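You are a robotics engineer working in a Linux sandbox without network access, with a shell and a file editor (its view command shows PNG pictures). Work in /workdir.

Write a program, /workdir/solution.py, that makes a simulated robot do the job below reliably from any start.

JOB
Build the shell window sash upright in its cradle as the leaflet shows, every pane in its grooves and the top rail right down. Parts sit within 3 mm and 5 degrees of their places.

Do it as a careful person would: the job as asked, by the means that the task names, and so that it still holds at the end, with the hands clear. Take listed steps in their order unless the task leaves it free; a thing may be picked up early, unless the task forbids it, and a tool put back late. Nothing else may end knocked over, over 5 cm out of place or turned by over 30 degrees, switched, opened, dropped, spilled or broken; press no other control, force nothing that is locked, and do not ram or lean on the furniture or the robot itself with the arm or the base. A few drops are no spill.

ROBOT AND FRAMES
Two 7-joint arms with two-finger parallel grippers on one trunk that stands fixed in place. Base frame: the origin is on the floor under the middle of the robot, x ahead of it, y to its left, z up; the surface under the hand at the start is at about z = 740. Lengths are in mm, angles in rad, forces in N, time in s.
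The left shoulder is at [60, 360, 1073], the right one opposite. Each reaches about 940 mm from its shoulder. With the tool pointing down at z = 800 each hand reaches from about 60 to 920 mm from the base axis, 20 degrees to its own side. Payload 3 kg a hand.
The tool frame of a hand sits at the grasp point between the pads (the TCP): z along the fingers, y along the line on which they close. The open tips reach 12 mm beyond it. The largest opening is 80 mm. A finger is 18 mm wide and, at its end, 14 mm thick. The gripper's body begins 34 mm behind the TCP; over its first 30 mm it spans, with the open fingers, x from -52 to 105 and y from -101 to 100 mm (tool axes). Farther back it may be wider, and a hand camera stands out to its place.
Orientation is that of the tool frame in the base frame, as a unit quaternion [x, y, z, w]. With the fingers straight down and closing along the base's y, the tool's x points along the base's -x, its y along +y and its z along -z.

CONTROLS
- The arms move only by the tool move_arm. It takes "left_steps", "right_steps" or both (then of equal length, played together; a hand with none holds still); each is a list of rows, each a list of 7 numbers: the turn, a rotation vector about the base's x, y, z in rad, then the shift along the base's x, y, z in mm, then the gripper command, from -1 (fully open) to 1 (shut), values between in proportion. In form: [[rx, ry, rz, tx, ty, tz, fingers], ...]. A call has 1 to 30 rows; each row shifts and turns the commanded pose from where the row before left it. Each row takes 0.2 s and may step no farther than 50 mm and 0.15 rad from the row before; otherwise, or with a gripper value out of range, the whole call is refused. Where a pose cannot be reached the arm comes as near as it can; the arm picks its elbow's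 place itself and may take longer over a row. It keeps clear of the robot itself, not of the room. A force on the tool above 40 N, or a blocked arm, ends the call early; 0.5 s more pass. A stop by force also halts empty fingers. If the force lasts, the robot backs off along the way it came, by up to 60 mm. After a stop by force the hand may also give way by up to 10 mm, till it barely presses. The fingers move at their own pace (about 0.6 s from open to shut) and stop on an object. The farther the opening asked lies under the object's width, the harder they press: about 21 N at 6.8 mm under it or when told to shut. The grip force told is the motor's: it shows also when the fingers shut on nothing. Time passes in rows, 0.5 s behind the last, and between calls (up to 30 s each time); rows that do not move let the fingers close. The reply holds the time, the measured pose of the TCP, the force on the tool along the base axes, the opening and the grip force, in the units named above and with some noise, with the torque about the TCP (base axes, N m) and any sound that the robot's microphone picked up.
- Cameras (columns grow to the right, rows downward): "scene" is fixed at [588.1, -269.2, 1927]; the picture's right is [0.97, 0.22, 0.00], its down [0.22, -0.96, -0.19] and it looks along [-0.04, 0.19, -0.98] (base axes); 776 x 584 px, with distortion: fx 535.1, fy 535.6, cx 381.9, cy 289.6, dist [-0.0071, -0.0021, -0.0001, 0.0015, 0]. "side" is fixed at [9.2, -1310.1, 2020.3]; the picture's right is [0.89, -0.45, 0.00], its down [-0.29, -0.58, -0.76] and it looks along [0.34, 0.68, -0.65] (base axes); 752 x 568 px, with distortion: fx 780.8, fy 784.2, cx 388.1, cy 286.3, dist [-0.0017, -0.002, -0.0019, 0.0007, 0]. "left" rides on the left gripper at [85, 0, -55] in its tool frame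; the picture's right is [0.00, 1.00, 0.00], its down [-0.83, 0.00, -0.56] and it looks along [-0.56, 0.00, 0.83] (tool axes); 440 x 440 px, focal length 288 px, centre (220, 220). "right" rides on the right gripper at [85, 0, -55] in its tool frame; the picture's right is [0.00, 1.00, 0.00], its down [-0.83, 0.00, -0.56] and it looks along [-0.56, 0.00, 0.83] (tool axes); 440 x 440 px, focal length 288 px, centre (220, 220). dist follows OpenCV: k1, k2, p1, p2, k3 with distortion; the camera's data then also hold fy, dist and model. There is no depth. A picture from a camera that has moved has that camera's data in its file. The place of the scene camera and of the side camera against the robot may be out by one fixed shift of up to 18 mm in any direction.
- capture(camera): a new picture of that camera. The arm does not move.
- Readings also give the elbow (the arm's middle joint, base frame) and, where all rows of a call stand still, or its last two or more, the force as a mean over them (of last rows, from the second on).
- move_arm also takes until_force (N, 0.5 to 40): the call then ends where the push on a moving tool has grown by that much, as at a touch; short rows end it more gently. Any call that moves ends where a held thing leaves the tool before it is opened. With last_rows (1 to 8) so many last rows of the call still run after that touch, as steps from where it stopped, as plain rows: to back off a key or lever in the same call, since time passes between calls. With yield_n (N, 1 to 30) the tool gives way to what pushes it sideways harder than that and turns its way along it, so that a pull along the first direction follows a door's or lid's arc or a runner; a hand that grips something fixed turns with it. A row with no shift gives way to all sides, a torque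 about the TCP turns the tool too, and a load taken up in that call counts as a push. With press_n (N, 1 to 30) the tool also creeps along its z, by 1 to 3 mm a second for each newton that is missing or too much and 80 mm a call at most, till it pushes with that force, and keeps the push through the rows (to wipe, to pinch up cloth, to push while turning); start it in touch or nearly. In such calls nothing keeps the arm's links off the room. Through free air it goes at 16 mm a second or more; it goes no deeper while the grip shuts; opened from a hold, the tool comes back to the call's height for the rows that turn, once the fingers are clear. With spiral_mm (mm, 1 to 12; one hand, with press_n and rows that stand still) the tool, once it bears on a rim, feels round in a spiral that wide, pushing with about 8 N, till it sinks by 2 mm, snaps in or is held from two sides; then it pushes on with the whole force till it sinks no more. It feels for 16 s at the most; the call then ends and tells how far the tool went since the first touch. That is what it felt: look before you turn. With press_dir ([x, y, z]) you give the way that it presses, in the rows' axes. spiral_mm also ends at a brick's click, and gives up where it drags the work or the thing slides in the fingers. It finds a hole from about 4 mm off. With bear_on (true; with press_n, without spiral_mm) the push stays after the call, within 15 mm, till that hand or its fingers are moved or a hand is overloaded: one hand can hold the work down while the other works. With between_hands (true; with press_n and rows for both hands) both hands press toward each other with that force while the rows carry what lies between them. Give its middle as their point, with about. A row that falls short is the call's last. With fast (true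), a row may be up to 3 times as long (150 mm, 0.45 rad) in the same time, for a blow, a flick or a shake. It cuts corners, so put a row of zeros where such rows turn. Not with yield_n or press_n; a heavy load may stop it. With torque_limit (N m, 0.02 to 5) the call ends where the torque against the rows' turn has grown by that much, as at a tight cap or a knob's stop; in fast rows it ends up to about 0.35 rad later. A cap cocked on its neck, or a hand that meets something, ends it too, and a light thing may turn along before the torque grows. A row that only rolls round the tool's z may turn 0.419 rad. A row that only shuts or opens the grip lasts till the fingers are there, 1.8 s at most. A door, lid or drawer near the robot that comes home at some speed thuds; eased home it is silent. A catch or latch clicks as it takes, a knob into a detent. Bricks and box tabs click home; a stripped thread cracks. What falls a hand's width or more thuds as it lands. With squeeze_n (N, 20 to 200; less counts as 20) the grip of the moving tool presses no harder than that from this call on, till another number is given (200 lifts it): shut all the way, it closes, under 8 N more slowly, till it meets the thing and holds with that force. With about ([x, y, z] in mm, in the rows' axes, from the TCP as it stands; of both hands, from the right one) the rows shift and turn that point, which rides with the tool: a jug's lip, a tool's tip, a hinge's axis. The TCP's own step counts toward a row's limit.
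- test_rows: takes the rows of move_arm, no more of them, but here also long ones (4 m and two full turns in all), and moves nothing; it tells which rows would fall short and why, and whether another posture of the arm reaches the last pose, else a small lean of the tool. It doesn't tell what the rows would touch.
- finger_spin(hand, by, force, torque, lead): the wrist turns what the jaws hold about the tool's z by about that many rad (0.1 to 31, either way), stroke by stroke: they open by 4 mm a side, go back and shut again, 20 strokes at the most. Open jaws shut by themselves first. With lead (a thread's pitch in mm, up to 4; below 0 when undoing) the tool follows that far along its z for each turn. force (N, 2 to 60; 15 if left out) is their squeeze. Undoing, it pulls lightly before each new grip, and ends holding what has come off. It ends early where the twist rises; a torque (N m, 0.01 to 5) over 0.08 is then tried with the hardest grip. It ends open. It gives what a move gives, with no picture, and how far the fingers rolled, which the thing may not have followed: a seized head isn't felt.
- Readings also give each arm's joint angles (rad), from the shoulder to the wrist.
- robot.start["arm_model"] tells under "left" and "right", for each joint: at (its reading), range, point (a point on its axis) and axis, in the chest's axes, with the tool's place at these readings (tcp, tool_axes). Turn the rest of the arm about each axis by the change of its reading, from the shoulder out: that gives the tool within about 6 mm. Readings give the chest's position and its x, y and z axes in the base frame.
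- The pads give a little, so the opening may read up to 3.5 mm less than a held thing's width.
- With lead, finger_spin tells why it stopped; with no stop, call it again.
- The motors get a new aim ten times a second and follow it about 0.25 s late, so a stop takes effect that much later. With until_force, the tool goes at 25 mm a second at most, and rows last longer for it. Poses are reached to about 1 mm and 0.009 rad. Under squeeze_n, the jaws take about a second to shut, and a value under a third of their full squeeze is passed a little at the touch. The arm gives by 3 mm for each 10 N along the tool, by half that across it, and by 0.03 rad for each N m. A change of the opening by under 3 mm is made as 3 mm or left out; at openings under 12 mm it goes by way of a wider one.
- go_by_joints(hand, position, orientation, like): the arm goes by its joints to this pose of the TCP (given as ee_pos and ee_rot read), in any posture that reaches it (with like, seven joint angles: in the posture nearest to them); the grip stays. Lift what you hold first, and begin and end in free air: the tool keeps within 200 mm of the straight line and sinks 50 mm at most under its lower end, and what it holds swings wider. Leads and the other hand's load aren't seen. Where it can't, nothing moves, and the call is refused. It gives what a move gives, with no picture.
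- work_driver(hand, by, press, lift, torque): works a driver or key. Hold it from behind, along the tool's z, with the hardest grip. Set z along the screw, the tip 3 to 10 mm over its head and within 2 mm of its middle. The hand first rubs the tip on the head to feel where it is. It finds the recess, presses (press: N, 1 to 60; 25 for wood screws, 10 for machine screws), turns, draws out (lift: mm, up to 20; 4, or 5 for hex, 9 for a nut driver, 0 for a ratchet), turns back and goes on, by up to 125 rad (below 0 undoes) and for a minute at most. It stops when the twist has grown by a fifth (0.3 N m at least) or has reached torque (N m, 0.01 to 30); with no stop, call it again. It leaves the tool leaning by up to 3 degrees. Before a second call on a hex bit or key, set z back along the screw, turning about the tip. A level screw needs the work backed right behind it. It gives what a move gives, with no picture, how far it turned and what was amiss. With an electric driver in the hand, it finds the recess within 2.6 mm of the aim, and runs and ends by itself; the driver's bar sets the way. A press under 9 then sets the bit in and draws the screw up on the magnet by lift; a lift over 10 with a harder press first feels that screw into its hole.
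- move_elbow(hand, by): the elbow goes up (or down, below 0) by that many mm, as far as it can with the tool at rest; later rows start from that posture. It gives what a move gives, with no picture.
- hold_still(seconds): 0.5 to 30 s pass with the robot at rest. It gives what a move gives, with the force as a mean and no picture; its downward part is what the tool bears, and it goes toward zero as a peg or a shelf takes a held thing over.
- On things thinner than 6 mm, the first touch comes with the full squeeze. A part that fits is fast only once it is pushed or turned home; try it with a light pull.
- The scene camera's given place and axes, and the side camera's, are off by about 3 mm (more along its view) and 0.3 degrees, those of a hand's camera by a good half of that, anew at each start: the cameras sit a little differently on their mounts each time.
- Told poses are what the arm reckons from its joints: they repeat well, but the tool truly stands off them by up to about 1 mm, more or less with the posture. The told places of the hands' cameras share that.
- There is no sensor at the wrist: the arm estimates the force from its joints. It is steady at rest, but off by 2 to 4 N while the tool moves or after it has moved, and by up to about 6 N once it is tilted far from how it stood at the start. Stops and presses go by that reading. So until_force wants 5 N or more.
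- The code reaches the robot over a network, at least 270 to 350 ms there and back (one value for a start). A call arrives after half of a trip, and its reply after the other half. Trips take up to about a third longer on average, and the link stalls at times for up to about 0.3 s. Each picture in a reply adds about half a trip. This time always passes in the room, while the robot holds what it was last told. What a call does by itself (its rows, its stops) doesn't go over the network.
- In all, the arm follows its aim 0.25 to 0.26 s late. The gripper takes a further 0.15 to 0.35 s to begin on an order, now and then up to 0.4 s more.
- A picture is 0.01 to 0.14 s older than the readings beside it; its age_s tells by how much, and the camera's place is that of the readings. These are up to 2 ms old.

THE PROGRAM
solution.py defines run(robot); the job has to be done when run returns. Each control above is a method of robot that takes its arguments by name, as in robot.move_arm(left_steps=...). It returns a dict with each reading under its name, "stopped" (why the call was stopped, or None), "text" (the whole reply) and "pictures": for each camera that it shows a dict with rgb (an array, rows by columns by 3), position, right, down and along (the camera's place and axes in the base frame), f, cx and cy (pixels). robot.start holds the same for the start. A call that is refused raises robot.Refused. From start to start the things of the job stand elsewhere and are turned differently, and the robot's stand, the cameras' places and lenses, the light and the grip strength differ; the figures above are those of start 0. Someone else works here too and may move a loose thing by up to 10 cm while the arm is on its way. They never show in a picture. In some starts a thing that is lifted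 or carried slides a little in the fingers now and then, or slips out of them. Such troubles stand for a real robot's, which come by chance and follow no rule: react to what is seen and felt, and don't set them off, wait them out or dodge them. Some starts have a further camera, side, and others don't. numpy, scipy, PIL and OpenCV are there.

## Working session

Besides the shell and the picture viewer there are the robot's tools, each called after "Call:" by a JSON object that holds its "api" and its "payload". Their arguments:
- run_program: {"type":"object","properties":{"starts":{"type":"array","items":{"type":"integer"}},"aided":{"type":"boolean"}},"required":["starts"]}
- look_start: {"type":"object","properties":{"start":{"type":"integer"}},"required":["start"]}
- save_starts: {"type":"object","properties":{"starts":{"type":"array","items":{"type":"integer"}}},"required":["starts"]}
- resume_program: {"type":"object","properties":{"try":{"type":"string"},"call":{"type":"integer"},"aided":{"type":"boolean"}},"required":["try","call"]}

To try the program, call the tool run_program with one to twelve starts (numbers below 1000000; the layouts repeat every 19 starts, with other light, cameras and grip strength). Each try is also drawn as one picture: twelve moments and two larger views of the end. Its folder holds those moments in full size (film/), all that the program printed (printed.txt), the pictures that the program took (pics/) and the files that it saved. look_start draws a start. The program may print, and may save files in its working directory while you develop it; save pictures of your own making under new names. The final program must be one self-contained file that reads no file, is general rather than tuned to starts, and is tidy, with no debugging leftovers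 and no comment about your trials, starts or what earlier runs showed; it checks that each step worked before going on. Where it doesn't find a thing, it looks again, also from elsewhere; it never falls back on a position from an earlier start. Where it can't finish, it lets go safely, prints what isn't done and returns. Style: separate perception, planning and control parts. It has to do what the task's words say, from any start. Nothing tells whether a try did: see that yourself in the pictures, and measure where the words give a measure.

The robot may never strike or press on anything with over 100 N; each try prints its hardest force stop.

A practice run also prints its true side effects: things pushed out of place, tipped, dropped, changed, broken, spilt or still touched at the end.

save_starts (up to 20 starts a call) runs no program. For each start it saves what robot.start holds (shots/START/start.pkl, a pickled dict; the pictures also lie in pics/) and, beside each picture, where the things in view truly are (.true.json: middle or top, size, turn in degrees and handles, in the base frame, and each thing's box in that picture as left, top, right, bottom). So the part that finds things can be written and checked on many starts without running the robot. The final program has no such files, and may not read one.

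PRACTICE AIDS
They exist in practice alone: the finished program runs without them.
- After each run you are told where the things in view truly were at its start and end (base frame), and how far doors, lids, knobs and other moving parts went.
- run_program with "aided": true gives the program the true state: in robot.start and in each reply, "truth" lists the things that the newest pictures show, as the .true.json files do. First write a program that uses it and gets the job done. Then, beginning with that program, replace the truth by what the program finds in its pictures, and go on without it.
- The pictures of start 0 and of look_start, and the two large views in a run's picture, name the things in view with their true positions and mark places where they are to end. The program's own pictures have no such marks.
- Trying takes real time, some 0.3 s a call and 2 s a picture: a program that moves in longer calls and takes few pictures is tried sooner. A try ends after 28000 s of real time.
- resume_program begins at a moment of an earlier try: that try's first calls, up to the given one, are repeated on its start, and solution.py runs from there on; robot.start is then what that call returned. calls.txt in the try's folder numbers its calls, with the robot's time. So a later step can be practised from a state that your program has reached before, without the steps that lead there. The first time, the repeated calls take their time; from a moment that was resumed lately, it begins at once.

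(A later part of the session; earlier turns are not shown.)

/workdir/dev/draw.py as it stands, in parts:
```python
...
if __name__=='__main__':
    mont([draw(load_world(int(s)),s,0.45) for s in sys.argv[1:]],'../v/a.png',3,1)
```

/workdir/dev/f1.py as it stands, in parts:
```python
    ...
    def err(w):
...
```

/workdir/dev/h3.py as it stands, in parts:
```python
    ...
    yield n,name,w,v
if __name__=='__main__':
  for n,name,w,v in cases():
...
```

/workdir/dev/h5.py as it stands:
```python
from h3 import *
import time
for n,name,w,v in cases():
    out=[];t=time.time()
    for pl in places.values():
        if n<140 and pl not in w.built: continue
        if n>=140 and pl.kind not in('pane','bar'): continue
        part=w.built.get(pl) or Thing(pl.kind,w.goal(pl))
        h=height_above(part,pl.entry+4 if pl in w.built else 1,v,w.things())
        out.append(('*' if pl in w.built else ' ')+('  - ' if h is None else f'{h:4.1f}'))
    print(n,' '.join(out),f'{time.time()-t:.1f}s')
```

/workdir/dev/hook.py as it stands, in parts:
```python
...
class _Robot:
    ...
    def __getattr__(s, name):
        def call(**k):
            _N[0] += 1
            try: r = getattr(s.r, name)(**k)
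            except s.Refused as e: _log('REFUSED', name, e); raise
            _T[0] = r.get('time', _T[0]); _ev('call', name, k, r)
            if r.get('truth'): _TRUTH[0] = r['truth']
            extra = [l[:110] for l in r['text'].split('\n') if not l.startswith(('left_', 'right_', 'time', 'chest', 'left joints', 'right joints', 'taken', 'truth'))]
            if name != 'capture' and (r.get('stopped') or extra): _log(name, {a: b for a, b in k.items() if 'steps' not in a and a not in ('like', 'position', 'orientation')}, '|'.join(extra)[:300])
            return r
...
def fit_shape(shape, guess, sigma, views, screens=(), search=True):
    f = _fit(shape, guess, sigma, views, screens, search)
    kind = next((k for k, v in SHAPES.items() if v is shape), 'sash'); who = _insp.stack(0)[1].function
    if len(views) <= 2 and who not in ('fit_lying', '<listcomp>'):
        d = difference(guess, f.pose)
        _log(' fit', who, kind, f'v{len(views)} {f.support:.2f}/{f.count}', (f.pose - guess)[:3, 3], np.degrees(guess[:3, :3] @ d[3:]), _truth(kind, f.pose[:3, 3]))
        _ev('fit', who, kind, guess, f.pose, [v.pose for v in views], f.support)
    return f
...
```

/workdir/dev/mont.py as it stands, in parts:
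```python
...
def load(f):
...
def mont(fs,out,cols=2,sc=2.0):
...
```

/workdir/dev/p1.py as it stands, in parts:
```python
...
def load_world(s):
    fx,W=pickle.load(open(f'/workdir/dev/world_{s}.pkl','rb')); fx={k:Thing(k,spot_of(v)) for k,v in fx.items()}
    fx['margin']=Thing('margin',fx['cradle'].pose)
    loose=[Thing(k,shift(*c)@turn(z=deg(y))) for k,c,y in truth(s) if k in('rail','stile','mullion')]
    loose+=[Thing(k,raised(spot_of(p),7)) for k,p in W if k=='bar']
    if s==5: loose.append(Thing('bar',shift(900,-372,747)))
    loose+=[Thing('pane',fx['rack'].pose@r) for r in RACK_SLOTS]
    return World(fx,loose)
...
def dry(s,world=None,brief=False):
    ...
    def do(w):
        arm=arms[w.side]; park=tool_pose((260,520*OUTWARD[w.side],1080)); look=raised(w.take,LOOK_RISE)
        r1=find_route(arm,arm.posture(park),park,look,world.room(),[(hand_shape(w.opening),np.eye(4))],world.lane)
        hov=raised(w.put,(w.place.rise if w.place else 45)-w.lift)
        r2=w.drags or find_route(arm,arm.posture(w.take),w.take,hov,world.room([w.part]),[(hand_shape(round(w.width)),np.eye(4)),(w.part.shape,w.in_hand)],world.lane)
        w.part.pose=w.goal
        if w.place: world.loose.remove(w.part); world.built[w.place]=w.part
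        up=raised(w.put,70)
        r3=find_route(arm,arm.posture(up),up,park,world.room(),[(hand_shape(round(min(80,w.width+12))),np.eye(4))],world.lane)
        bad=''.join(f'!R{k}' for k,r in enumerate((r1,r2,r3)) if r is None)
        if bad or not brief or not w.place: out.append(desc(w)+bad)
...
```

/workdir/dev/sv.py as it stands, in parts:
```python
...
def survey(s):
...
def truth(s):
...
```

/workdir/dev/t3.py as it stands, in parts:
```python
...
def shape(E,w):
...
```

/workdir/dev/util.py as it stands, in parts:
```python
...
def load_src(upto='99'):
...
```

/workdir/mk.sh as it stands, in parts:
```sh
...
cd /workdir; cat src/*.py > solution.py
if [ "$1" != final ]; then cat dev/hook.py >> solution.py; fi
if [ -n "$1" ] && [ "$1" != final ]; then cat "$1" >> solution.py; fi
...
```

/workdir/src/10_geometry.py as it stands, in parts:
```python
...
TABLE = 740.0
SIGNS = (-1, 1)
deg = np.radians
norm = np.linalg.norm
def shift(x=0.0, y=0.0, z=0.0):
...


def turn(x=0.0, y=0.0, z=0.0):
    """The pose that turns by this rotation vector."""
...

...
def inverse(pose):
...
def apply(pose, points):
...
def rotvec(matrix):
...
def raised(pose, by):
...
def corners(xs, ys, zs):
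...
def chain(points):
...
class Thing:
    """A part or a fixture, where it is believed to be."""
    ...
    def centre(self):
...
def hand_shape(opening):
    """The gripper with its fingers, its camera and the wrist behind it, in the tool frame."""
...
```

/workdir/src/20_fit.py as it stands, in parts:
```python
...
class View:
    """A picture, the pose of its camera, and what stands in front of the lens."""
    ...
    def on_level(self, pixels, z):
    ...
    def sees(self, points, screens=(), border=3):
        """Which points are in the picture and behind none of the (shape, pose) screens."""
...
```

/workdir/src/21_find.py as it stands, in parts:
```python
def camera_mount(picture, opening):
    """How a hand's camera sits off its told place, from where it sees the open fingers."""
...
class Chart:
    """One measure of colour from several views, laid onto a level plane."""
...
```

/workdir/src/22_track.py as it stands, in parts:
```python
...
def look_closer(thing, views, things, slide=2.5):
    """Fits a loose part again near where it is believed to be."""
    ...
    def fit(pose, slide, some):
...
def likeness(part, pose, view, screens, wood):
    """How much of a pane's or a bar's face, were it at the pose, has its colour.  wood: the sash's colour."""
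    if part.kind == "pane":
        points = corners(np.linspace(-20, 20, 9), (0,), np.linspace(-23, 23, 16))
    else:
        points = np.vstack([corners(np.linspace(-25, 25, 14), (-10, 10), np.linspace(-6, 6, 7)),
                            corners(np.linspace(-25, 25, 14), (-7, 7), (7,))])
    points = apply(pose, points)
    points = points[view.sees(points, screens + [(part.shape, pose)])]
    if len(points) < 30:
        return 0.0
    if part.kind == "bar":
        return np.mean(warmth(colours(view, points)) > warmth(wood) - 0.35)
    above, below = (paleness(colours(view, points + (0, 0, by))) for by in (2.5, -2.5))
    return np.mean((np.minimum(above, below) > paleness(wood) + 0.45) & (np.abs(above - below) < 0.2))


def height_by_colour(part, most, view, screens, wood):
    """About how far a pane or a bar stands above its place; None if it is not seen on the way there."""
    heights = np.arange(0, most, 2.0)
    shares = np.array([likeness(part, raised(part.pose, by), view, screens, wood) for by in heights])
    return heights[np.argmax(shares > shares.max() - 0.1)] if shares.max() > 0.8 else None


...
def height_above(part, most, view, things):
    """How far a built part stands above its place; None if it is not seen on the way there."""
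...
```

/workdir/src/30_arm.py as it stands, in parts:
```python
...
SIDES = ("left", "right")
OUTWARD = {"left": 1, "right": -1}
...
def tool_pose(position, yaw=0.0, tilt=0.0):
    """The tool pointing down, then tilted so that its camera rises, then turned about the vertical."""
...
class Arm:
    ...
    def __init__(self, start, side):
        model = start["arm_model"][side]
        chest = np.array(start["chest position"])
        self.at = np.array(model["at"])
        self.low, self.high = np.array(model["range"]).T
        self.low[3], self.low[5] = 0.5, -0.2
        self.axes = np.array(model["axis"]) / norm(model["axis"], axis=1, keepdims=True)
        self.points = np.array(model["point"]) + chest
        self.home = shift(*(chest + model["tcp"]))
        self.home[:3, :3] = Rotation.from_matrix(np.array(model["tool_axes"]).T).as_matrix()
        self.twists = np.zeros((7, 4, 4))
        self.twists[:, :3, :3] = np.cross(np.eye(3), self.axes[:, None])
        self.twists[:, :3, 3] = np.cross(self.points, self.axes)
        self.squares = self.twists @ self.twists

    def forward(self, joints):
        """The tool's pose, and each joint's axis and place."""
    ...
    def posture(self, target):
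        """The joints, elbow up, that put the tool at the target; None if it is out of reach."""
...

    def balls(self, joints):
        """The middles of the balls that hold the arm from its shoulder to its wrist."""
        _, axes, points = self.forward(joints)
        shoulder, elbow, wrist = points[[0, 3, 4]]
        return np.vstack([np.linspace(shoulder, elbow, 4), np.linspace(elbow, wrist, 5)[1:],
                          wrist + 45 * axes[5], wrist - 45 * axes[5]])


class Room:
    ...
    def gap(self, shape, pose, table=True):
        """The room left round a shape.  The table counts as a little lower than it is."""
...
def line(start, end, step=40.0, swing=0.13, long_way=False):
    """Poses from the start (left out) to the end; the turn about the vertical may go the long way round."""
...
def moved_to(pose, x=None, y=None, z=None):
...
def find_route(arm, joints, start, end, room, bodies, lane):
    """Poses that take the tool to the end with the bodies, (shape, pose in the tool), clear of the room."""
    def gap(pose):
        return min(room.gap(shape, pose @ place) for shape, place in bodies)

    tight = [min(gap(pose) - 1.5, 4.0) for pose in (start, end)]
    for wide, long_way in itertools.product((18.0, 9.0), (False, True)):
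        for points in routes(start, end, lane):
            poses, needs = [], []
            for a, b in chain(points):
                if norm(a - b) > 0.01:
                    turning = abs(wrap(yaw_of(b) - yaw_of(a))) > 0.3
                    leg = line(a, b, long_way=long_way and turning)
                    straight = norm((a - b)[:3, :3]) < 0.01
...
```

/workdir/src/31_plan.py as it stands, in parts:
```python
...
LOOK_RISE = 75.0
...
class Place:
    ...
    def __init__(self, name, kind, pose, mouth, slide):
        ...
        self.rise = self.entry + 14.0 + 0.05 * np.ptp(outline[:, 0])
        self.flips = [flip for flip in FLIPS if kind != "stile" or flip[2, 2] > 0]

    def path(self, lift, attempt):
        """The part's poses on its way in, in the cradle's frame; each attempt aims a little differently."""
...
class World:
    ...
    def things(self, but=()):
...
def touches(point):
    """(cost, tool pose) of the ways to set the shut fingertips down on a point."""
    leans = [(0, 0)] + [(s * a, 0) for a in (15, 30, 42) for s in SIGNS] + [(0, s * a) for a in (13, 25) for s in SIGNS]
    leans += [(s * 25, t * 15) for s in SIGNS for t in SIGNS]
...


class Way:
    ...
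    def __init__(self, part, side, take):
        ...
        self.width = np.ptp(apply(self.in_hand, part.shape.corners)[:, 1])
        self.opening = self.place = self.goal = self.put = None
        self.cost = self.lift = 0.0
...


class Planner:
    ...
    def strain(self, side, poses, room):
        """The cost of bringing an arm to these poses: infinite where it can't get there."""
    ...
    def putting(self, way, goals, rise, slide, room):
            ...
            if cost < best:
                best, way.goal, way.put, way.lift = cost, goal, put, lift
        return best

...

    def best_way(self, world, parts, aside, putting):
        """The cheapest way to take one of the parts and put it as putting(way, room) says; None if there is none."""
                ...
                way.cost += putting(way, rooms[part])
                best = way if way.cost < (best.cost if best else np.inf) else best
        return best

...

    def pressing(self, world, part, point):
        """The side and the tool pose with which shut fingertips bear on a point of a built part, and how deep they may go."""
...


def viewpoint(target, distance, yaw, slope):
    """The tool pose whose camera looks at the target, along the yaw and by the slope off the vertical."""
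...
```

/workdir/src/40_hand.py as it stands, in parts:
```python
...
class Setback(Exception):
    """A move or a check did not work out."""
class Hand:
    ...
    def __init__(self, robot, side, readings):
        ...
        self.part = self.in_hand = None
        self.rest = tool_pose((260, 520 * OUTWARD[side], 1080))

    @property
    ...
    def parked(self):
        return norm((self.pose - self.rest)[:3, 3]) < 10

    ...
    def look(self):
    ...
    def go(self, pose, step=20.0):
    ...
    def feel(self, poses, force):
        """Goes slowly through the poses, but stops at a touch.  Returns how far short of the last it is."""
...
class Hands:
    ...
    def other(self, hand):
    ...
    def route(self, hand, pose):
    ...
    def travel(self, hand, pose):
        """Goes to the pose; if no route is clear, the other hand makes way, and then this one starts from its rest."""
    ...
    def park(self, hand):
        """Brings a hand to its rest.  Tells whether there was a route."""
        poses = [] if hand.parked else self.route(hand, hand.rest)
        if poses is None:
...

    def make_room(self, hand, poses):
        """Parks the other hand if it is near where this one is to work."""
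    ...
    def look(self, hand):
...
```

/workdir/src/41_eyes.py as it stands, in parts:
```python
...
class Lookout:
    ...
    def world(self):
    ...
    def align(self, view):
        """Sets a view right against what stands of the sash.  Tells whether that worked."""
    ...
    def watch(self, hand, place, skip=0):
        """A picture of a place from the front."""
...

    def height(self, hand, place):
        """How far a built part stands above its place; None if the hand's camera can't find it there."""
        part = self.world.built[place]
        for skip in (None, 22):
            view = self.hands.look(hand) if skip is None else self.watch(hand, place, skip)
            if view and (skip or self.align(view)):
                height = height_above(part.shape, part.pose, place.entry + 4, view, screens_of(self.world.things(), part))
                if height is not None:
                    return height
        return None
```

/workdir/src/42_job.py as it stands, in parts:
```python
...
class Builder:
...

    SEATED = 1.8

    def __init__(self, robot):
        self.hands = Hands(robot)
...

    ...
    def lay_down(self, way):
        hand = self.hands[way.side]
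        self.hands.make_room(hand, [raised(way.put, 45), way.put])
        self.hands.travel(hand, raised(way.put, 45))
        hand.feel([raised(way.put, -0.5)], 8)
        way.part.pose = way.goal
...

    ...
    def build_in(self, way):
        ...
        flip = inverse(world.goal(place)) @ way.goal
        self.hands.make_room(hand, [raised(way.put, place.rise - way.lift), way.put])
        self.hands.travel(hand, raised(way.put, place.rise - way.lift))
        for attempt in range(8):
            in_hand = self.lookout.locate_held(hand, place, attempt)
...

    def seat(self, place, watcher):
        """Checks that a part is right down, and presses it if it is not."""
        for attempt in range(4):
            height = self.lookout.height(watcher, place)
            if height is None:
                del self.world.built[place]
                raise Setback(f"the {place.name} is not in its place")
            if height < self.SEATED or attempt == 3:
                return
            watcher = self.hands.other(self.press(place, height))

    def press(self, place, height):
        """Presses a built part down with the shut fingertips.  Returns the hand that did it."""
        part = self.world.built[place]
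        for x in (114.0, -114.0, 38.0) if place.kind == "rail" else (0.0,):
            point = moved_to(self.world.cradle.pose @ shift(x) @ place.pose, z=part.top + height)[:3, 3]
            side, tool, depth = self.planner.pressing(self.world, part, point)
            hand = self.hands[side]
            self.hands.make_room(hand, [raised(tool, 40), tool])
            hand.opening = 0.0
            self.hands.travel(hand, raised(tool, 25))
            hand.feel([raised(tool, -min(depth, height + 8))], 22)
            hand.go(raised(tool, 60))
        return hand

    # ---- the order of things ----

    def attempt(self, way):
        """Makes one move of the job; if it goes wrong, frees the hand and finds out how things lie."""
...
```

View /workdir/v/a.png

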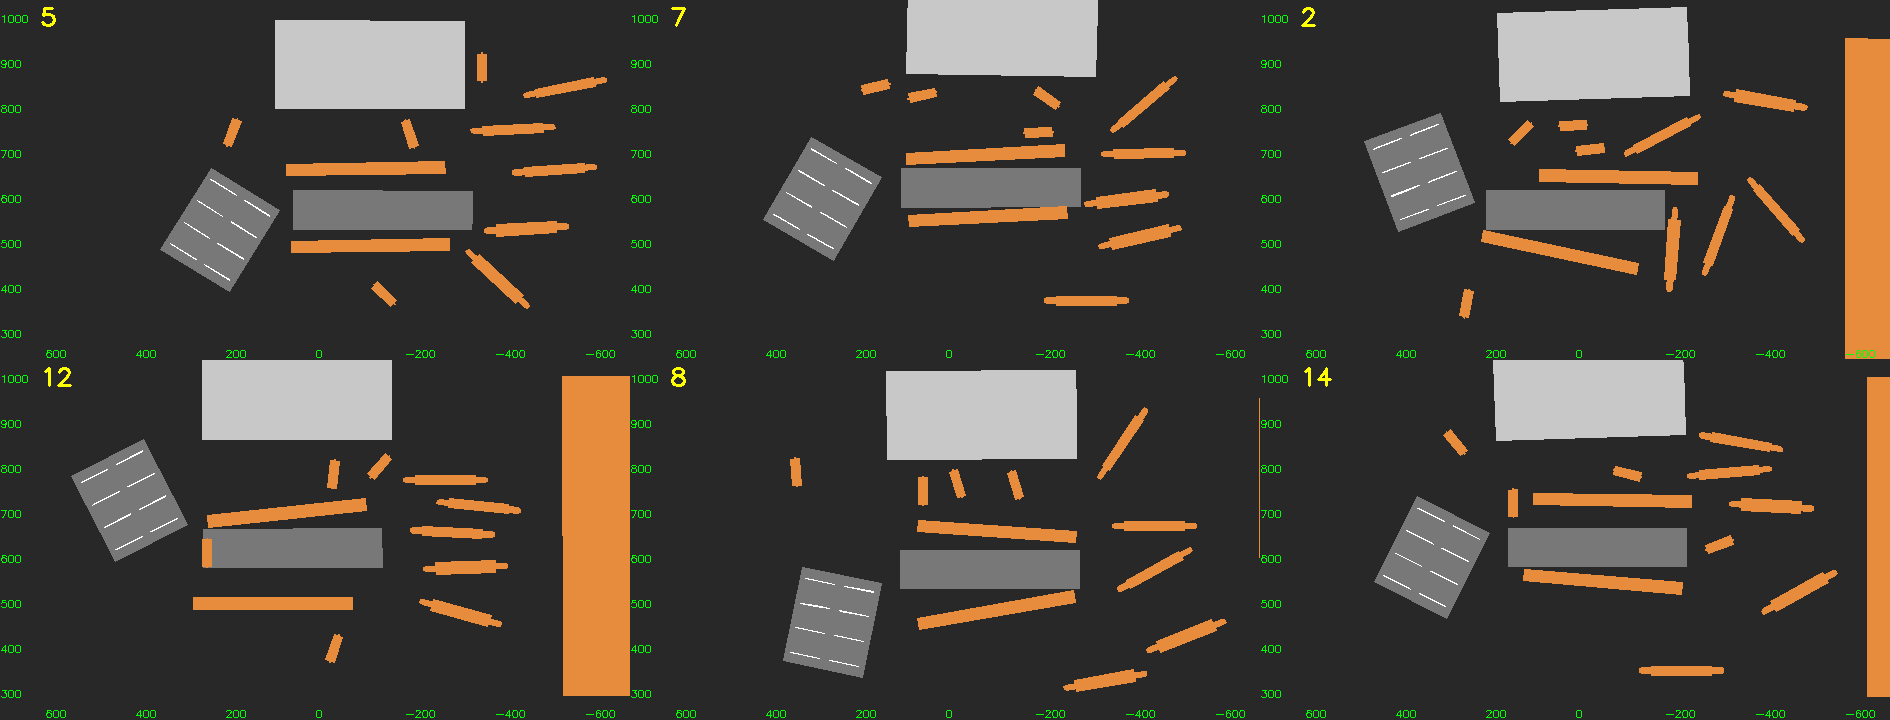

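```bash
cd /workdir && python - <<'E'
def sub(p,a,b):
    s=open(p).read(); assert s.count(a)==1,(p,a,s.count(a)); open(p,'w').write(s.replace(a,b))
p='src/22_track.py'
sub(p,'''        points = np.vstack([corners(np.linspace(-25, 25, 14), (-10, 10), np.linspace(-6, 6, 7)),
                            corners(np.linspace(-25, 25, 14), (-7, 7), (7,))])
    points = apply(pose, points)
    points = points[view.sees(points, screens + [(part.shape, pose)])]
''','''        front = np.sign(apply(inverse(pose), view.eye)[1])
        section = [(10, z) for z in np.linspace(-6, 6, 7)] + [(7, 7), (4, 7)]
        points = [(x, front * y, z) for x in np.linspace(-25, 25, 14) for y, z in section]
    points = apply(pose, points)
    points = points[view.sees(points, screens)]
''')
sub(p,'''    return heights[np.argmax(shares > shares.max() - 0.1)] if shares.max() > 0.8 else None
''','''    enough = shares > (0.75 if part.kind == "pane" else max(0.75, shares.max() - 0.1))
    return heights[enough.argmax()] if enough.any() else None
''')
p='src/30_arm.py'
sub(p,'''    def balls(self, joints):''','''    def passage(self, joints, start, *stops):
        """The joints after going over the top to the first stop and straight on to the others; None if it can't."""
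        onward = [pose for a, b in chain(stops) for pose in line(a, b)]
        for rise, long_way in itertools.product((40, 150), (False, True)):
            up, down = (moved_to(pose, z=max(start[2, 3], stops[0][2, 3]) + rise) for pose in (start, stops[0]))
            track = self.track(joints, line(start, up) + line(up, down, long_way=long_way) + line(down, stops[0]) + onward)
            if track:
                return track[-1]
        return None

    def balls(self, joints):''')
sub(p,'''        self.squares = self.twists @ self.twists
''','''        self.squares = self.twists @ self.twists
        self.rest = tool_pose((260, 520 * OUTWARD[side], 1080))
''')
sub(p,'''    tight = [min(gap(pose) - 1.5, 4.0) for pose in (start, end)]
''','''    tight = [min(gap(pose) - 1.5, 4.0) for pose in (start, end)]
    if tight[1] < -1.5:
        return None
''')
p='src/31_plan.py'
sub(p,'''        self.opening = self.place = self.goal = self.put = None''','''        self.opening = self.place = self.goal = self.hover = self.put = None''')
sub(p,'''                best, way.goal, way.put, way.lift = cost, goal, put, lift
''','''                best, way.goal, way.hover, way.put, way.lift = cost, goal, raised(tool, rise), put, lift
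''')
sub(p,'''    def best_way(self, world, parts, aside, putting):''','''    def passable(self, way):
        """Whether the joints let the arm go from its rest to the part, and on with it."""
        arm = self.arms[way.side]
        joints = arm.passage(arm.posture(arm.rest), arm.rest, raised(way.take, LOOK_RISE), way.take)
        return joints is not None and (way.put is None or arm.passage(joints, way.take, way.hover, way.put) is not None)

    def best_way(self, world, parts, aside, putting):''')
sub(p,'''                best = way if way.cost < (best.cost if best else np.inf) else best
''','''                best = way if way.cost < (best.cost if best else np.inf) and self.passable(way) else best
''')
sub(p,"for a in (15, 30, 42) for s in SIGNS]","for a in (15, 30, 42, 62) for s in SIGNS]")
s=open(p).read(); i=s.index('    def pressing('); j=s.index('def viewpoint')
s=s[:i]+'''    def pressing(self, world, part, point, depth):
        """A side and a tool pose with which the shut fingertips can push a point of a built part down; None if there is none."""
        room = world.room([part])
        for (_, tool), side in itertools.product(sorted(touches(point), key=lambda one: one[0]), SIDES[::1 if point[1] > 0 else -1]):
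            poses = [raised(tool, by) for by in np.arange(-depth, 90, 10)]
            if all(room.gap(hand_shape(0), pose) >= 4 for pose in poses) and self.strain(side, poses[::3], room) < 2:
                return side, tool
        return None


'''+s[j:]
open(p,'w').write(s)
p='src/40_hand.py'
sub(p,'''        self.rest = tool_pose((260, 520 * OUTWARD[side], 1080))
''','')
sub(p,"norm((self.pose - self.rest)[:3, 3])","norm((self.pose - self.arm.rest)[:3, 3])")
sub(p,"self.route(hand, hand.rest)","self.route(hand, hand.arm.rest)")
p='src/41_eyes.py'
s=open(p).read(); i=s.index('    def height(')
s=s[:i]+'''    def height(self, hand, place):
        """How far a built part stands above its place; None if the hand's camera can't find it there."""
        heights = []
        for skip in (None, 22, 0):
            view = self.hands.look(hand) if skip is None else self.watch(hand, place, skip)
            if view and (skip is not None or self.align(view)):
                height = height_above(self.world.built[place], place.entry + 4, view, self.world.things())
                heights += [] if height is None else [height]
            if len(heights) == 2 or min(heights, default=np.inf) < place.play:
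                break
        return min(heights, default=None)
'''
open(p,'w').write(s)
sub('src/31_plan.py','''        self.flips = [flip''','''        self.play = 5.0 if kind == "pane" else 1.8
        self.flips = [flip''')
p='src/42_job.py'
sub(p,'''    SEATED = 1.8

''','')
s=open(p).read(); i=s.index('    def seat('); j=s.index('    # ---- the order')
s=s[:i]+'''    def seat(self, place, watcher):
        """Checks that a part is right down, and presses it if it is not."""
        for attempt in range(3):
            height = self.lookout.height(watcher, place)
            if height is None:
                del self.world.built[place]
                raise Setback(f"the {place.name} is not in its place")
            if height < place.play or attempt == 2:
                return
            watcher = self.hands.other(self.press(place, height) or self.hands.other(watcher))

    def press(self, place, height):
        """Presses a built part down with the shut fingertips.  Returns the hand that did it, if one could."""
        part, hand = self.world.built[place], None
        for x in (114.0, -114.0, 38.0) if place.kind == "rail" else (0.0,):
            point = moved_to(self.world.cradle.pose @ shift(x) @ place.pose, z=part.top + height)[:3, 3]
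            found = self.planner.pressing(self.world, part, point, height + 3)
            if found:
                hand, tool = self.hands[found[0]], found[1]
                self.hands.make_room(hand, [raised(tool, 80), tool])
                hand.opening = 0.0
                self.hands.travel(hand, raised(tool, 80))
                hand.go(raised(tool, 15))
                hand.feel([raised(tool, -height - 7)], 7 if place.kind == "pane" else 20)
                hand.go(raised(tool, 80))
        return hand

'''+s[j:]
s=s.replace('''        self.hands.make_room(hand, [raised(way.put, 45), way.put])
        self.hands.travel(hand, raised(way.put, 45))
''','''        self.hands.make_room(hand, [way.hover, way.put])
        self.hands.travel(hand, way.hover)
''').replace('''        self.hands.make_room(hand, [raised(way.put, place.rise - way.lift), way.put])
        self.hands.travel(hand, raised(way.put, place.rise - way.lift))
''','''        self.hands.make_room(hand, [way.hover, way.put])
        self.hands.travel(hand, way.hover)
''')
open(p,'w').write(s)
p='dev/hook.py'
sub(p,"'right joints', 'taken', 'truth'))]","'right joints', 'taken', 'truth', 'stops so far')) and 'stops so far' not in l]")
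sub(p,"who not in ('fit_lying', '<listcomp>')","who not in ('fit_lying', '<listcomp>', 'find_fixtures')")
E
cd dev; cat sv.py f1.py; python h5.py 008 | tail -9
```

```text
from util import *
def survey(s):
    return pickle.load(open(glob.glob(f'/workdir/runs/00[56]_start{s}/survey.pkl')[0],'rb'))
KIND={'sash rail':'rail','sash stile':'stile','sash mullion':'mullion','short bar':'bar','shell pane':'pane'}
def truth(s):
    out=[]
    for f in glob.glob(f'/workdir/shots/{s}/pics/*.true.json'):
        for t in json.load(open(f))['things']:
            k=(KIND.get(t['name'],t['name']),tuple(t['centre']),t['yaw'])
            if k not in out: out.append(k)
    return out
from sv import *
import time
S=load_src(); globals().update(S)
np.set_printoptions(precision=1,suppress=True,linewidth=200)
out={}
for s in map(int,sys.argv[1:]):
    st,log,pics=survey(s); t=time.time()
    m={h:camera_mount(st['pictures'][h],st[h+'_grip_width']) for h in('left','right')}
    views=[View(p,m[c],80) for c,p,_ in pics[:6]]
    fx=find_fixtures(views); c=fx.get('cradle')
    W=find_wood(views,['rail']*2+['stile']*2+['mullion']*3+['bar']*4,list(fx.values()))
    tr=truth(s)
    def err(w):
        d=[np.linalg.norm(w.centre-c) for k,c,y in tr if k==w.kind]; return f'{min(d):.0f}' if d and (w.kind!='bar' or min(d)<10) else ''
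    print(s,f'{time.time()-t:.0f}s',' '.join(f'{k[0]}{(v.centre-(c.centre if k!="cradle" else (0,0,740)))}{np.degrees(heading(v.pose)):.1f}' for k,v in fx.items()),'|',' '.join(f'{w.kind[0]}{"" if abs(w.pose[2,2])>.7 else "*"}{w.fit.support*100:.0f}/{err(w)}' for w in W),flush=True)
    out[s]=({k:v.pose for k,v in fx.items()},[(w.kind,w.pose) for w in W])
    pickle.dump(out[s],open(f'world_{s}.pkl','wb'))
319 * 0.0 * 0.0 * 0.0 * 0.0 *-0.1 * 0.3 * 0.0 *-0.2 * 0.0    -     -     -  1.3s
326 * 0.0 * 0.0 * 0.0 * 0.0 *-0.1 * 0.1 *-0.0 *-0.3 * 0.0    -     -     -  1.2s
340 * 0.0 * 0.0 * 0.0 * 0.0 *-0.3 * 0.5 * 0.8 *-0.2 * 0.0 * 0.0    -     -  1.5s
347 * 0.0 * 0.0 * 0.0 * 0.0 * 0.4 *-0.0 *-0.3 *-0.1 * 0.0 * 0.0    -     -  1.5s
361 * 0.0 * 0.0 * 0.0 * 0.0 *-0.4 * 0.2 *-0.0 *-0.2 * 0.0 * 0.0 * 0.0    -  1.6s
368 * 0.0 * 0.0 * 0.0 * 0.0 * 0.2 *-0.0 *-0.7 *-0.1 * 0.0 * 0.0 * 0.0    -  1.6s
384 * 0.0 * 0.0 * 0.0 * 0.0 * 0.2 * 0.1 * 0.0 *-0.3 * 0.0 * 0.0 * 0.0 * 0.0 1.7s
391 *  -  * 0.0 * 0.0 * 0.0 *  -  * 0.0 *-0.2 * 0.1 *  -  * 0.0 * 0.0 * 0.0 1.4s
407 * 0.0 * 0.0 * 0.0 * 0.0 *-0.2 *90.0 *90.0 *-0.4 * 0.0 * 0.0 * 0.0 * 0.0 1.8s
```

```bash
cd /workdir && python - <<'E'
def sub(p,a,b):
    s=open(p).read(); assert s.count(a)==1,(p,a,s.count(a)); open(p,'w').write(s.replace(a,b))
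sub('src/22_track.py','''    enough = shares > (0.75 if part.kind == "pane" else max(0.75, shares.max() - 0.1))
    return heights[enough.argmax()] if enough.any() else None
''','''    if shares.max() < 0.75:
        return None
    first = np.argmax(shares >= 0.75)
    return heights[first + (0 if part.kind == "pane" else shares[first:first + 4].argmax())]
''')
sub('dev/f1.py','{w.fit.support*100:.0f}/{err(w)}','{look_closer(w,views,W+list(fx.values())).support*100:.0f}/{err(w)}')
sub('dev/p1.py',"    if s==5: loose.append(Thing('bar',shift(900,-372,747)))\n","")
sub('dev/p1.py',"hov=raised(w.put,(w.place.rise if w.place else 45)-w.lift)","hov=w.hover")
E
cat > dev/sub.py <<'E'
def sub(p,a,b):
    p='/workdir/'+p; s=open(p).read(); assert s.count(a)==1,(p,a,s.count(a)); open(p,'w').write(s.replace(a,b))
def between(p,a,b,new):
    p='/workdir/'+p; s=open(p).read(); i=s.index(a); j=s.index(b,i) if b else len(s); open(p,'w').write(s[:i]+new+s[j:])
E
cd dev; python h5.py 008 | tail -2; export OMP_NUM_THREADS=1 OPENBLAS_NUM_THREADS=1; (python f1.py 0 1 2 3 4 5 6 7 8 9 > /tmp/a1 &  python f1.py 10 11 12 13 14 15 16 17 18 > /tmp/a2; wait); cat /tmp/a1 /tmp/a2 | sed 's/ l\[.*|/ /'
```

```text
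391 *  -  * 0.0 * 0.0 * 0.0 *  -  * 0.0 *-0.2 * 0.1 *  -  * 0.0 * 0.0 * 0.0 1.3s
407 * 0.0 * 0.0 * 0.0 * 0.0 *-0.2 *-0.1 *-0.2 *-0.4 * 0.0 * 0.0 * 0.0 * 0.0 1.7s
0 5s  r97/2 r83/2 s99/1 s97/1 m97/1 m96/2 m93/1 b98/ b99/ b96/1 b72/
1 5s  r90/1 r90/1 m98/1 m97/1 m97/1 s93/1 s89/0 b95/ b88/ b89/1 b62/
2 6s  r76/1 r74/2 m97/1 s96/1 m94/1 s91/1 m86/1 b95/ b84/ b76/2 b71/
3 5s  r91/1 r87/0 s100/1 m100/1 m99/1 s97/1 m90/1 b96/ b95/ b88/ b84/0
4 5s  r94/1 r90/1 m97/1 s95/2 s93/1 m93/1 m93/0 b91/ b87/ b83/ b86/1
5 5s  r98/1 r96/0 m99/1 s95/1 s94/0 m55/253 b99/0 b98/ b89/
6 5s  r88/1 r80/1 m97/1 m96/0 m96/0 s94/0 s81/0 b100/ b97/ b93/2 b94/
7 5s  r91/3 r60/3 m99/3 m98/3 s98/2 s88/3 m83/3 b75/4 b65/ b59/ b54/
8 5s  r96/1 r94/2 m97/2 m94/2 m96/2 s85/1 b100/ b96/ b98/1 b90/
9 5s  r81/0 r79/0 m99/0 s97/1 s97/1 m97/1 m95/1 b97/ b91/1 b81/ b59/
10 5s  r92/1 r76/2 m94/2 s94/1 m89/2 s89/1 m78/2 b99/ b91/ b88/ b86/2
11 5s  r98/1 r91/1 m99/1 s98/1 s97/1 m87/1 m79/0 b96/ b89/ b88/ b60/1
12 5s  r81/1 r77/1 s96/1 s95/2 m90/2 m81/2 m77/2 b100/ b97/ b97/ b64/3
13 6s  r98/2 r91/1 m99/1 s98/1 s97/1 m96/1 m88/1 b97/ b96/ b94/2 b84/
14 5s  r98/0 r94/1 m99/1 s98/0 m97/1 m96/1 s95/1 b97/ b97/ b94/1 b88/
15 5s  r97/1 r90/1 m99/1 s97/1 s95/1 m94/1 m91/0 b98/ b98/ b95/ b94/2
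16 5s  r98/1 r97/1 m98/1 s94/1 m93/1 m89/1 b97/ b96/ b83/2 b82/
17 6s  r94/0 r90/1 s98/1 m98/1 s98/1 m91/1 m91/1 b95/ b89/ b87/ b84/1
18 5s  r94/1 r83/1 s99/1 s99/0 m96/1 m91/1 m90/0 b97/ b95/ b86/2 b75/
```

```bash
cd /workdir/dev && cat > f2.py <<'E'
from sv import *
S=load_src(); globals().update(S)
np.set_printoptions(precision=0,suppress=True,linewidth=200)
def top(views,things,tr=(),area=((250,-720),(1020,620)),sc=2):
    ch=[Chart(views,lambda r:r[...,k],area,TABLE+17).value for k in(2,1,0)]
    im=np.clip(np.nan_to_num(np.stack(ch,-1))*1.5,0,255).astype('u1')[::-1,::-1]
    im=cv2.resize(im,None,fx=sc,fy=sc,interpolation=cv2.INTER_CUBIC)
    px=lambda P:np.c_[im.shape[1]-1-(P[:,1]-area[0][1])/3*sc,im.shape[0]-1-(P[:,0]-area[0][0])/3*sc].astype('i4')
    for t in things:
        cv2.polylines(im,[cv2.convexHull(px(apply(t.pose,t.shape.corners)))],True,(0,255,0),1)
        cv2.putText(im,t.kind[0],tuple(px(t.centre[None])[0]+8),0,.5,(0,255,255))
    for k,c,y in tr: cv2.circle(im,tuple(px(np.array([c],float))[0]),3,(255,0,255),-1)
    return im
if __name__=='__main__':
  ims=[]
  for s in map(int,sys.argv[1:]):
    st,log,pics=survey(s)
    m={h:camera_mount(st['pictures'][h],st[h+'_grip_width']) for h in('left','right')}
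    views=[View(p,m[c],80) for c,p,_ in pics[:6]]
    print(s,[v.on_level(np.array([220.,220]),740)[:2] for v in views],views[0].eye,len(pics))
    fx,W=pickle.load(open(f'world_{s}.pkl','rb'))
    ims.append(top(views,[Thing(k,p) for k,p in list(fx.items())+W],truth(s)))
  mont(ims,'../v/a.png',2,1)
E
python f2.py 5 8 16 7
```

```text
5 [array([737., -61.]), array([398., -60.]), array([ 399., -218.]), array([ 737., -219.]), array([342., 371.]), array([682., 370.])] [ 738.  -60. 1120.] 7
8 [array([739., -61.]), array([399., -61.]), array([ 399., -219.]), array([ 739., -220.]), array([343., 371.]), array([682., 370.])] [ 740.  -59. 1122.] 7
16 [array([736., -60.]), array([397., -60.]), array([ 397., -217.]), array([ 737., -217.]), array([342., 368.]), array([682., 368.])] [ 738.  -58. 1118.] 7
7 [array([738., -63.]), array([398., -63.]), array([ 399., -217.]), array([ 740., -217.]), array([340., 372.]), array([680., 372.])] [ 738.  -59. 1120.] 7
```

View /workdir/v/a.png

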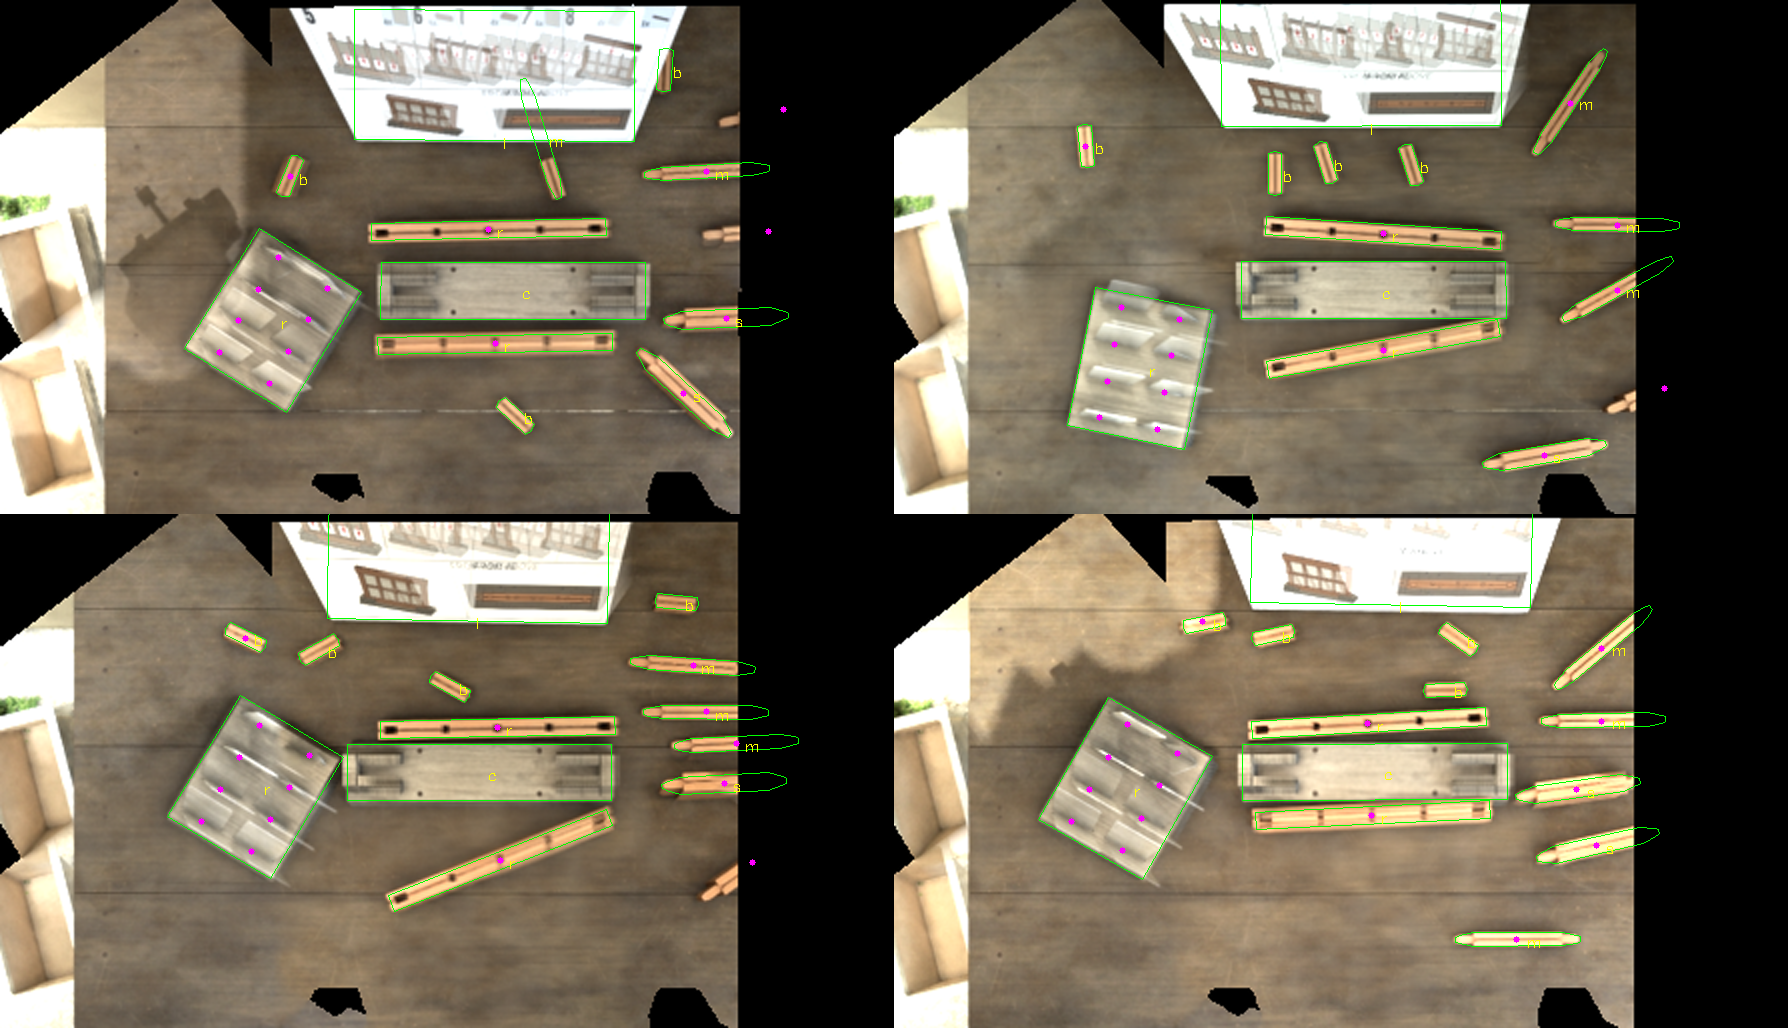

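```bash
cd /workdir/dev && cat > c2.py <<'E'
from sv import *
S=load_src(); globals().update(S)
np.set_printoptions(precision=2,suppress=True,linewidth=200)
f0=S['fit_shape']; last=[]
def f(*a,**k):
    r=f0(*a,**k); last[:]=[r]; return r
S['fit_shape']=f
for s in range(19):
    st,log,pics=survey(s); o=[]
    for h in SIDES:
        m=camera_mount(st['pictures'][h],st[h+'_grip_width']); o.append(f"{last[0].support:.2f}/{last[0].count} {m[:3,3]} {np.degrees(rotvec(m))}")
        pp=[p for c,p,_ in pics[:6] if c==h]
        ms=np.array([camera_mount(p,st[h+'_grip_width'])[:3,3] for p in pp]); o.append(f'sd{ms.std(0)}')
    print(s,*o)
E
python c2.py; python - <<'E'
import sys; sys.path.insert(0,'/workdir/dev')
from sv import *
S=load_src(); globals().update(S)
np.set_printoptions(precision=1,suppress=True,linewidth=200)
for s in (7,12,10,2):
    fx,W=pickle.load(open(f'world_{s}.pkl','rb')); tr=truth(s)
    print(s,*[ (p[:3,3]-min((c for kk,c,y in tr if kk==k),key=lambda c:norm(p[:3,3]-c)))[:2] for k,p in W if k!='bar'], fx['cradle'][:2,3])
E
```

```text
0 0.92/213 [-1.85  0.28 -3.58] [-0.01 -0.03 -0.06] sd[0.01 0.01 0.02] 0.97/212 [-0.73 -0.36  1.91] [ 0.01 -0.06 -0.14] sd[0.01 0.   0.01]
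1 0.91/217 [ 0.78  1.12 -0.85] [-0.02  0.04  0.06] sd[0.   0.01 0.02] 0.93/214 [0.49 0.08 1.42] [-0.01  0.01  0.01] sd[0.01 0.01 0.01]
2 0.94/218 [-1.67  0.24 -2.12] [-0.02  0.05  0.11] sd[0.01 0.01 0.01] 0.94/203 [-0.04 -1.16  4.88] [-0.01 -0.04 -0.11] sd[0.01 0.01 0.02]
3 0.90/213 [-0.43 -0.05 -3.1 ] [-0.03  0.03  0.06] sd[0.01 0.01 0.01] 0.93/207 [0.16 0.35 1.13] [-0.   -0.05 -0.13] sd[0.01 0.   0.01]
4 0.94/214 [ 1.64 -0.7   1.41] [-0.01  0.02  0.03] sd[0.   0.   0.02] 0.90/209 [ 2.   -0.95 -0.19] [-0.01  0.06  0.09] sd[0.01 0.   0.  ]
5 0.94/212 [ 0.53 -0.83  0.54] [-0.    0.04  0.06] sd[0.02 0.03 0.  ] 0.90/208 [-0.15  0.99  0.2 ] [ 0.   -0.06 -0.17] sd[0.01 0.01 0.  ]
6 0.94/213 [-0.13  0.52  1.14] [-0.01  0.02  0.05] sd[0.01 0.   0.01] 0.90/209 [0.65 1.49 3.36] [ 0.01 -0.05 -0.16] sd[0.01 0.03 0.01]
7 0.97/210 [-1.07 -0.78  0.46] [ 0.01 -0.03 -0.07] sd[0.01 0.   0.  ] 0.96/214 [ 0.48  0.48 -0.32] [-0.01  0.04  0.05] sd[0.01 0.   0.01]
8 0.87/203 [-0.04 -2.44  4.83] [-0.01  0.04  0.08] sd[0.02 0.04 0.  ] 0.96/207 [ 0.67 -0.26 -0.56] [-0.04  0.01 -0.  ] sd[0.01 0.02 0.  ]
9 0.97/216 [-0.85 -0.71 -4.57] [-0.03  0.01 -0.03] sd[0.   0.01 0.02] 0.97/214 [0.97 0.13 0.55] [0.01 0.03 0.03] sd[0.01 0.03 0.01]
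10 0.94/214 [ 0.01  1.04 -1.5 ] [-0.01 -0.   -0.04] sd[0.01 0.01 0.01] 0.88/216 [ 0.95  0.24 -3.23] [ 0.   -0.   -0.06] sd[0.02 0.01 0.01]
11 0.95/210 [0.76 0.81 0.03] [-0.01 -0.01 -0.02] sd[0.01 0.   0.02] 0.94/211 [ 0.96 -0.92 -3.35] [-0.   -0.02 -0.08] sd[0.01 0.01 0.  ]
12 0.95/210 [ 2.27 -0.48 -0.5 ] [-0.02  0.02  0.01] sd[0.01 0.01 0.01] 0.95/209 [-0.12  0.42  1.43] [ 0.01 -0.04 -0.08] sd[0.01 0.   0.01]
13 0.95/208 [1.34 1.7  2.63] [-0.01  0.06  0.14] sd[0.02 0.01 0.  ] 0.93/207 [-1.19  0.96 -1.11] [ 0.   -0.    0.01] sd[0.01 0.01 0.01]
14 0.87/216 [-0.59 -0.4  -1.38] [-0.01 -0.01 -0.03] sd[0.01 0.02 0.01] 0.89/209 [0.83 0.49 1.35] [-0.01 -0.02 -0.05] sd[0.01 0.01 0.  ]
15 0.92/213 [-0.56 -0.71 -1.53] [-0.02 -0.04 -0.11] sd[0.02 0.02 0.01] 0.98/213 [-0.56 -0.47 -0.16] [ 0.01 -0.06 -0.13] sd[0.01 0.03 0.01]
16 0.97/216 [ 1.36 -0.13 -2.89] [-0.01 -0.02 -0.07] sd[0.01 0.01 0.  ] 0.91/209 [-1.25  1.34  2.06] [ 0.01 -0.02 -0.02] sd[0.01 0.01 0.01]
17 0.96/214 [-0.79  0.23  0.28] [ 0.02 -0.05 -0.1 ] sd[0.01 0.01 0.03] 0.94/209 [-1.75  1.37  0.72] [-0.01  0.03  0.03] sd[0.   0.03 0.01]
18 0.92/213 [ 1.05 -0.73 -0.41] [-0.01  0.   -0.01] sd[0.   0.   0.01] 0.91/209 [-0.31 -0.41  2.52] [ 0.01 -0.05 -0.1 ] sd[0.01 0.01 0.01]
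7 [-0.2 -2.7] [-0.2 -2.7] [-0.6 -2.5] [ 1.  -2.7] [-0.2 -2.5] [-0.1 -2.6] [ 1.3 -2.8] [ 632.7 -102.1]
12 [-0.8 -1.2] [-1.1 -0.4] [-0.6 -1. ] [-0.8 -1.4] [-1.  -1.5] [ 0.  -1.9] [-0.8 -1.6] [632.   49.7]
10 [-1.2  0.2] [-1.7  0.1] [-1.5  0.7] [-0.6  0.4] [-1.   1.3] [-1. -0.] [-1.   1.1] [631.6 -99.6]
2 [-0.  -1.4] [1.1 1.4] [ 0.2 -1.3] [ 0.8 -1.2] [ 0.6 -1.1] [ 0.6 -1.2] [ 0.3 -1.3] [583.4  -0.8]
```

```bash
cd /workdir/dev && python - <<'E'
from sub import *
sub('dev/p1.py',"    loose+=[Thing('pane'","    if s==5: loose.append(Thing('bar',shift(745,-187,747)@turn(z=deg(17))))\n    loose+=[Thing('pane'")
E
export OMP_NUM_THREADS=1 OPENBLAS_NUM_THREADS=1; (python p1.py b 0 1 2 3 4 5 6 7 8 9 > /tmp/a1 2>&1 &  python p1.py b 10 11 12 13 14 15 16 17 18 > /tmp/a2 2>&1; wait); cat /tmp/a1 /tmp/a2
```

```text
0 18s/9 >rail[337. 140.]:r0c6 >bar[442.   0.]:l10c3 DRAGmullion[ 839. -366.]:r15c0 >mullion[ 547. -385.]:r20c4
1 11s/3 >rail[388.  51.]:r0c5 DRAGmullion[ 768. -102.]:r15c0 >bar[493.  51.]:l10c6 >bar[493.  51.]:l10c3 >bar[493.  51.]:r10c6
2 12s/4 >rail[338.  -1.]:l0c9 >bar[443.  -1.]:r0c0 >bar[ 443. -106.]:l20c8 >bar[443. 104.]:l0c0 >stile[ 478. -456.]:r40c12 >mullion[ 548. -386.]:r0c0
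3 10s/2 >rail[338.  50.]:r0c9 >bar[443.  50.]:r10c2 >stile[ 513. -335.]:r0c2 >bar[443.  50.]:l10c3 >bar[443.  50.]:l10c4
4 6s/1 >rail[388.  -1.]:l0c2 >bar[493. -36.]:l10c2 >bar[493.  -1.]:r20c12
5 29s/10 >rail[338.  60.]:r0c9 FAIL stile 2 >bar[ 443. -150.]:r10c3 FAIL short bar 4
6 5s/0 >rail[ 373. -100.]:r0c3 >bar[ 443. -100.]:r0c2 >bar[ 443. -205.]:l20c8 >bar[443.   5.]:r0c3 >mullion[ 548. -485.]:r0c2 >bar[ 443. -100.]:r10c6
7 24s/9 >rail[ 458. -102.]:r0c9 >bar[ 388. -102.]:r20c9 >bar[388.   3.]:l30c10 >bar[388. 108.]:r0c0 FAIL stile 2 >mullion[ 528. -487.]:r0c2 FAIL lower pane 4 >bar[ 388. -102.]:l20c8
8 19s/8 >rail[ 409. -100.]:r0c2 >bar[ 339. -100.]:r10c4 >bar[339.   5.]:l10c3 >bar[339. 110.]:r0c1 >mullion[ 549. -555.]:r30c17 >stile[ 409. -380.]:l10c6
9 11s/2 >rail[458.  50.]:l0c9 >bar[388.  50.]:l10c4 >bar[388. -55.]:l10c2 >stile[ 563. -335.]:r0c3 >bar[388.  50.]:l20c8
10 22s/10 >rail[457. -65.]:l0c0 >bar[ 387. -100.]:r20c9 >bar[387.   5.]:r0c1 FAIL stile 2 >mullion[ 562. -485.]:r10c5 FAIL lower pane 4 >bar[ 387. -100.]:r10c7 FAIL upper pane 4
11 21s/7 >rail[337.  19.]:r0c3 >bar[442. -86.]:l10c7 >bar[ 442. -156.]:l40c12 >bar[442.  89.]:l20c9 >stile[ 477. -366.]:r0c6 >mullion[ 547. -436.]:r20c7
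12 10s/2 >rail[492.  50.]:l0c9 >bar[422.  50.]:r20c4 >bar[422. 155.]:r20c5 >bar[ 387. -125.]:l10c6 >stile[ 562. -335.]:r0c0
13 10s/6 >rail[373. 224.]:r0c10 >bar[443. 154.]:r0c4 >stile[ 548. -336.]:r10c4
14 29s/8 >rail[458. -50.]:l0c9 >bar[388. -50.]:r10c7 >bar[388.  55.]:l0c1 >mullion[ 598. -435.]:r0c0 DRAGmullion[ 827. -369.]:r15c0 >stile[ 423. -400.]:r0c2 >bar[388. -50.]:l20c9
15 13s/4 >bar[422.  -0.]:r10c6 >bar[457. -70.]:r20c5 DRAGmullion[ 882. -386.]:r15c0 >stile[ 527. -350.]:r0c2 >mullion[ 562. -385.]:r20c9 >bar[422.  -0.]:r10c5 >bar[422.  -0.]:l10c3
16 22s/10 >rail[ 457. -100.]:r0c9 DRAGbar[ 847. -396.]:r15c0 >bar[ 387. -100.]:r10c3 FAIL stile 2 >mullion[ 527. -485.]:r0c0 >bar[ 387. -100.]:l20c4 >bar[ 387. -100.]:l10c6 >bar[ 387. -100.]:r10c8
17 13s/6 >rail[388. 210.]:r0c9 >bar[493.  35.]:r10c7 >bar[ 493. -105.]:l0c4 >stile[ 528. -350.]:r0c0
18 12s/2 >rail[409.  35.]:l0c6 >bar[339.   0.]:r0c4 >bar[ 339. -105.]:l0c4 >stile[ 549. -350.]:r0c3 >mullion[ 549. -385.]:r0c0 >bar[339.   0.]:l20c6
```

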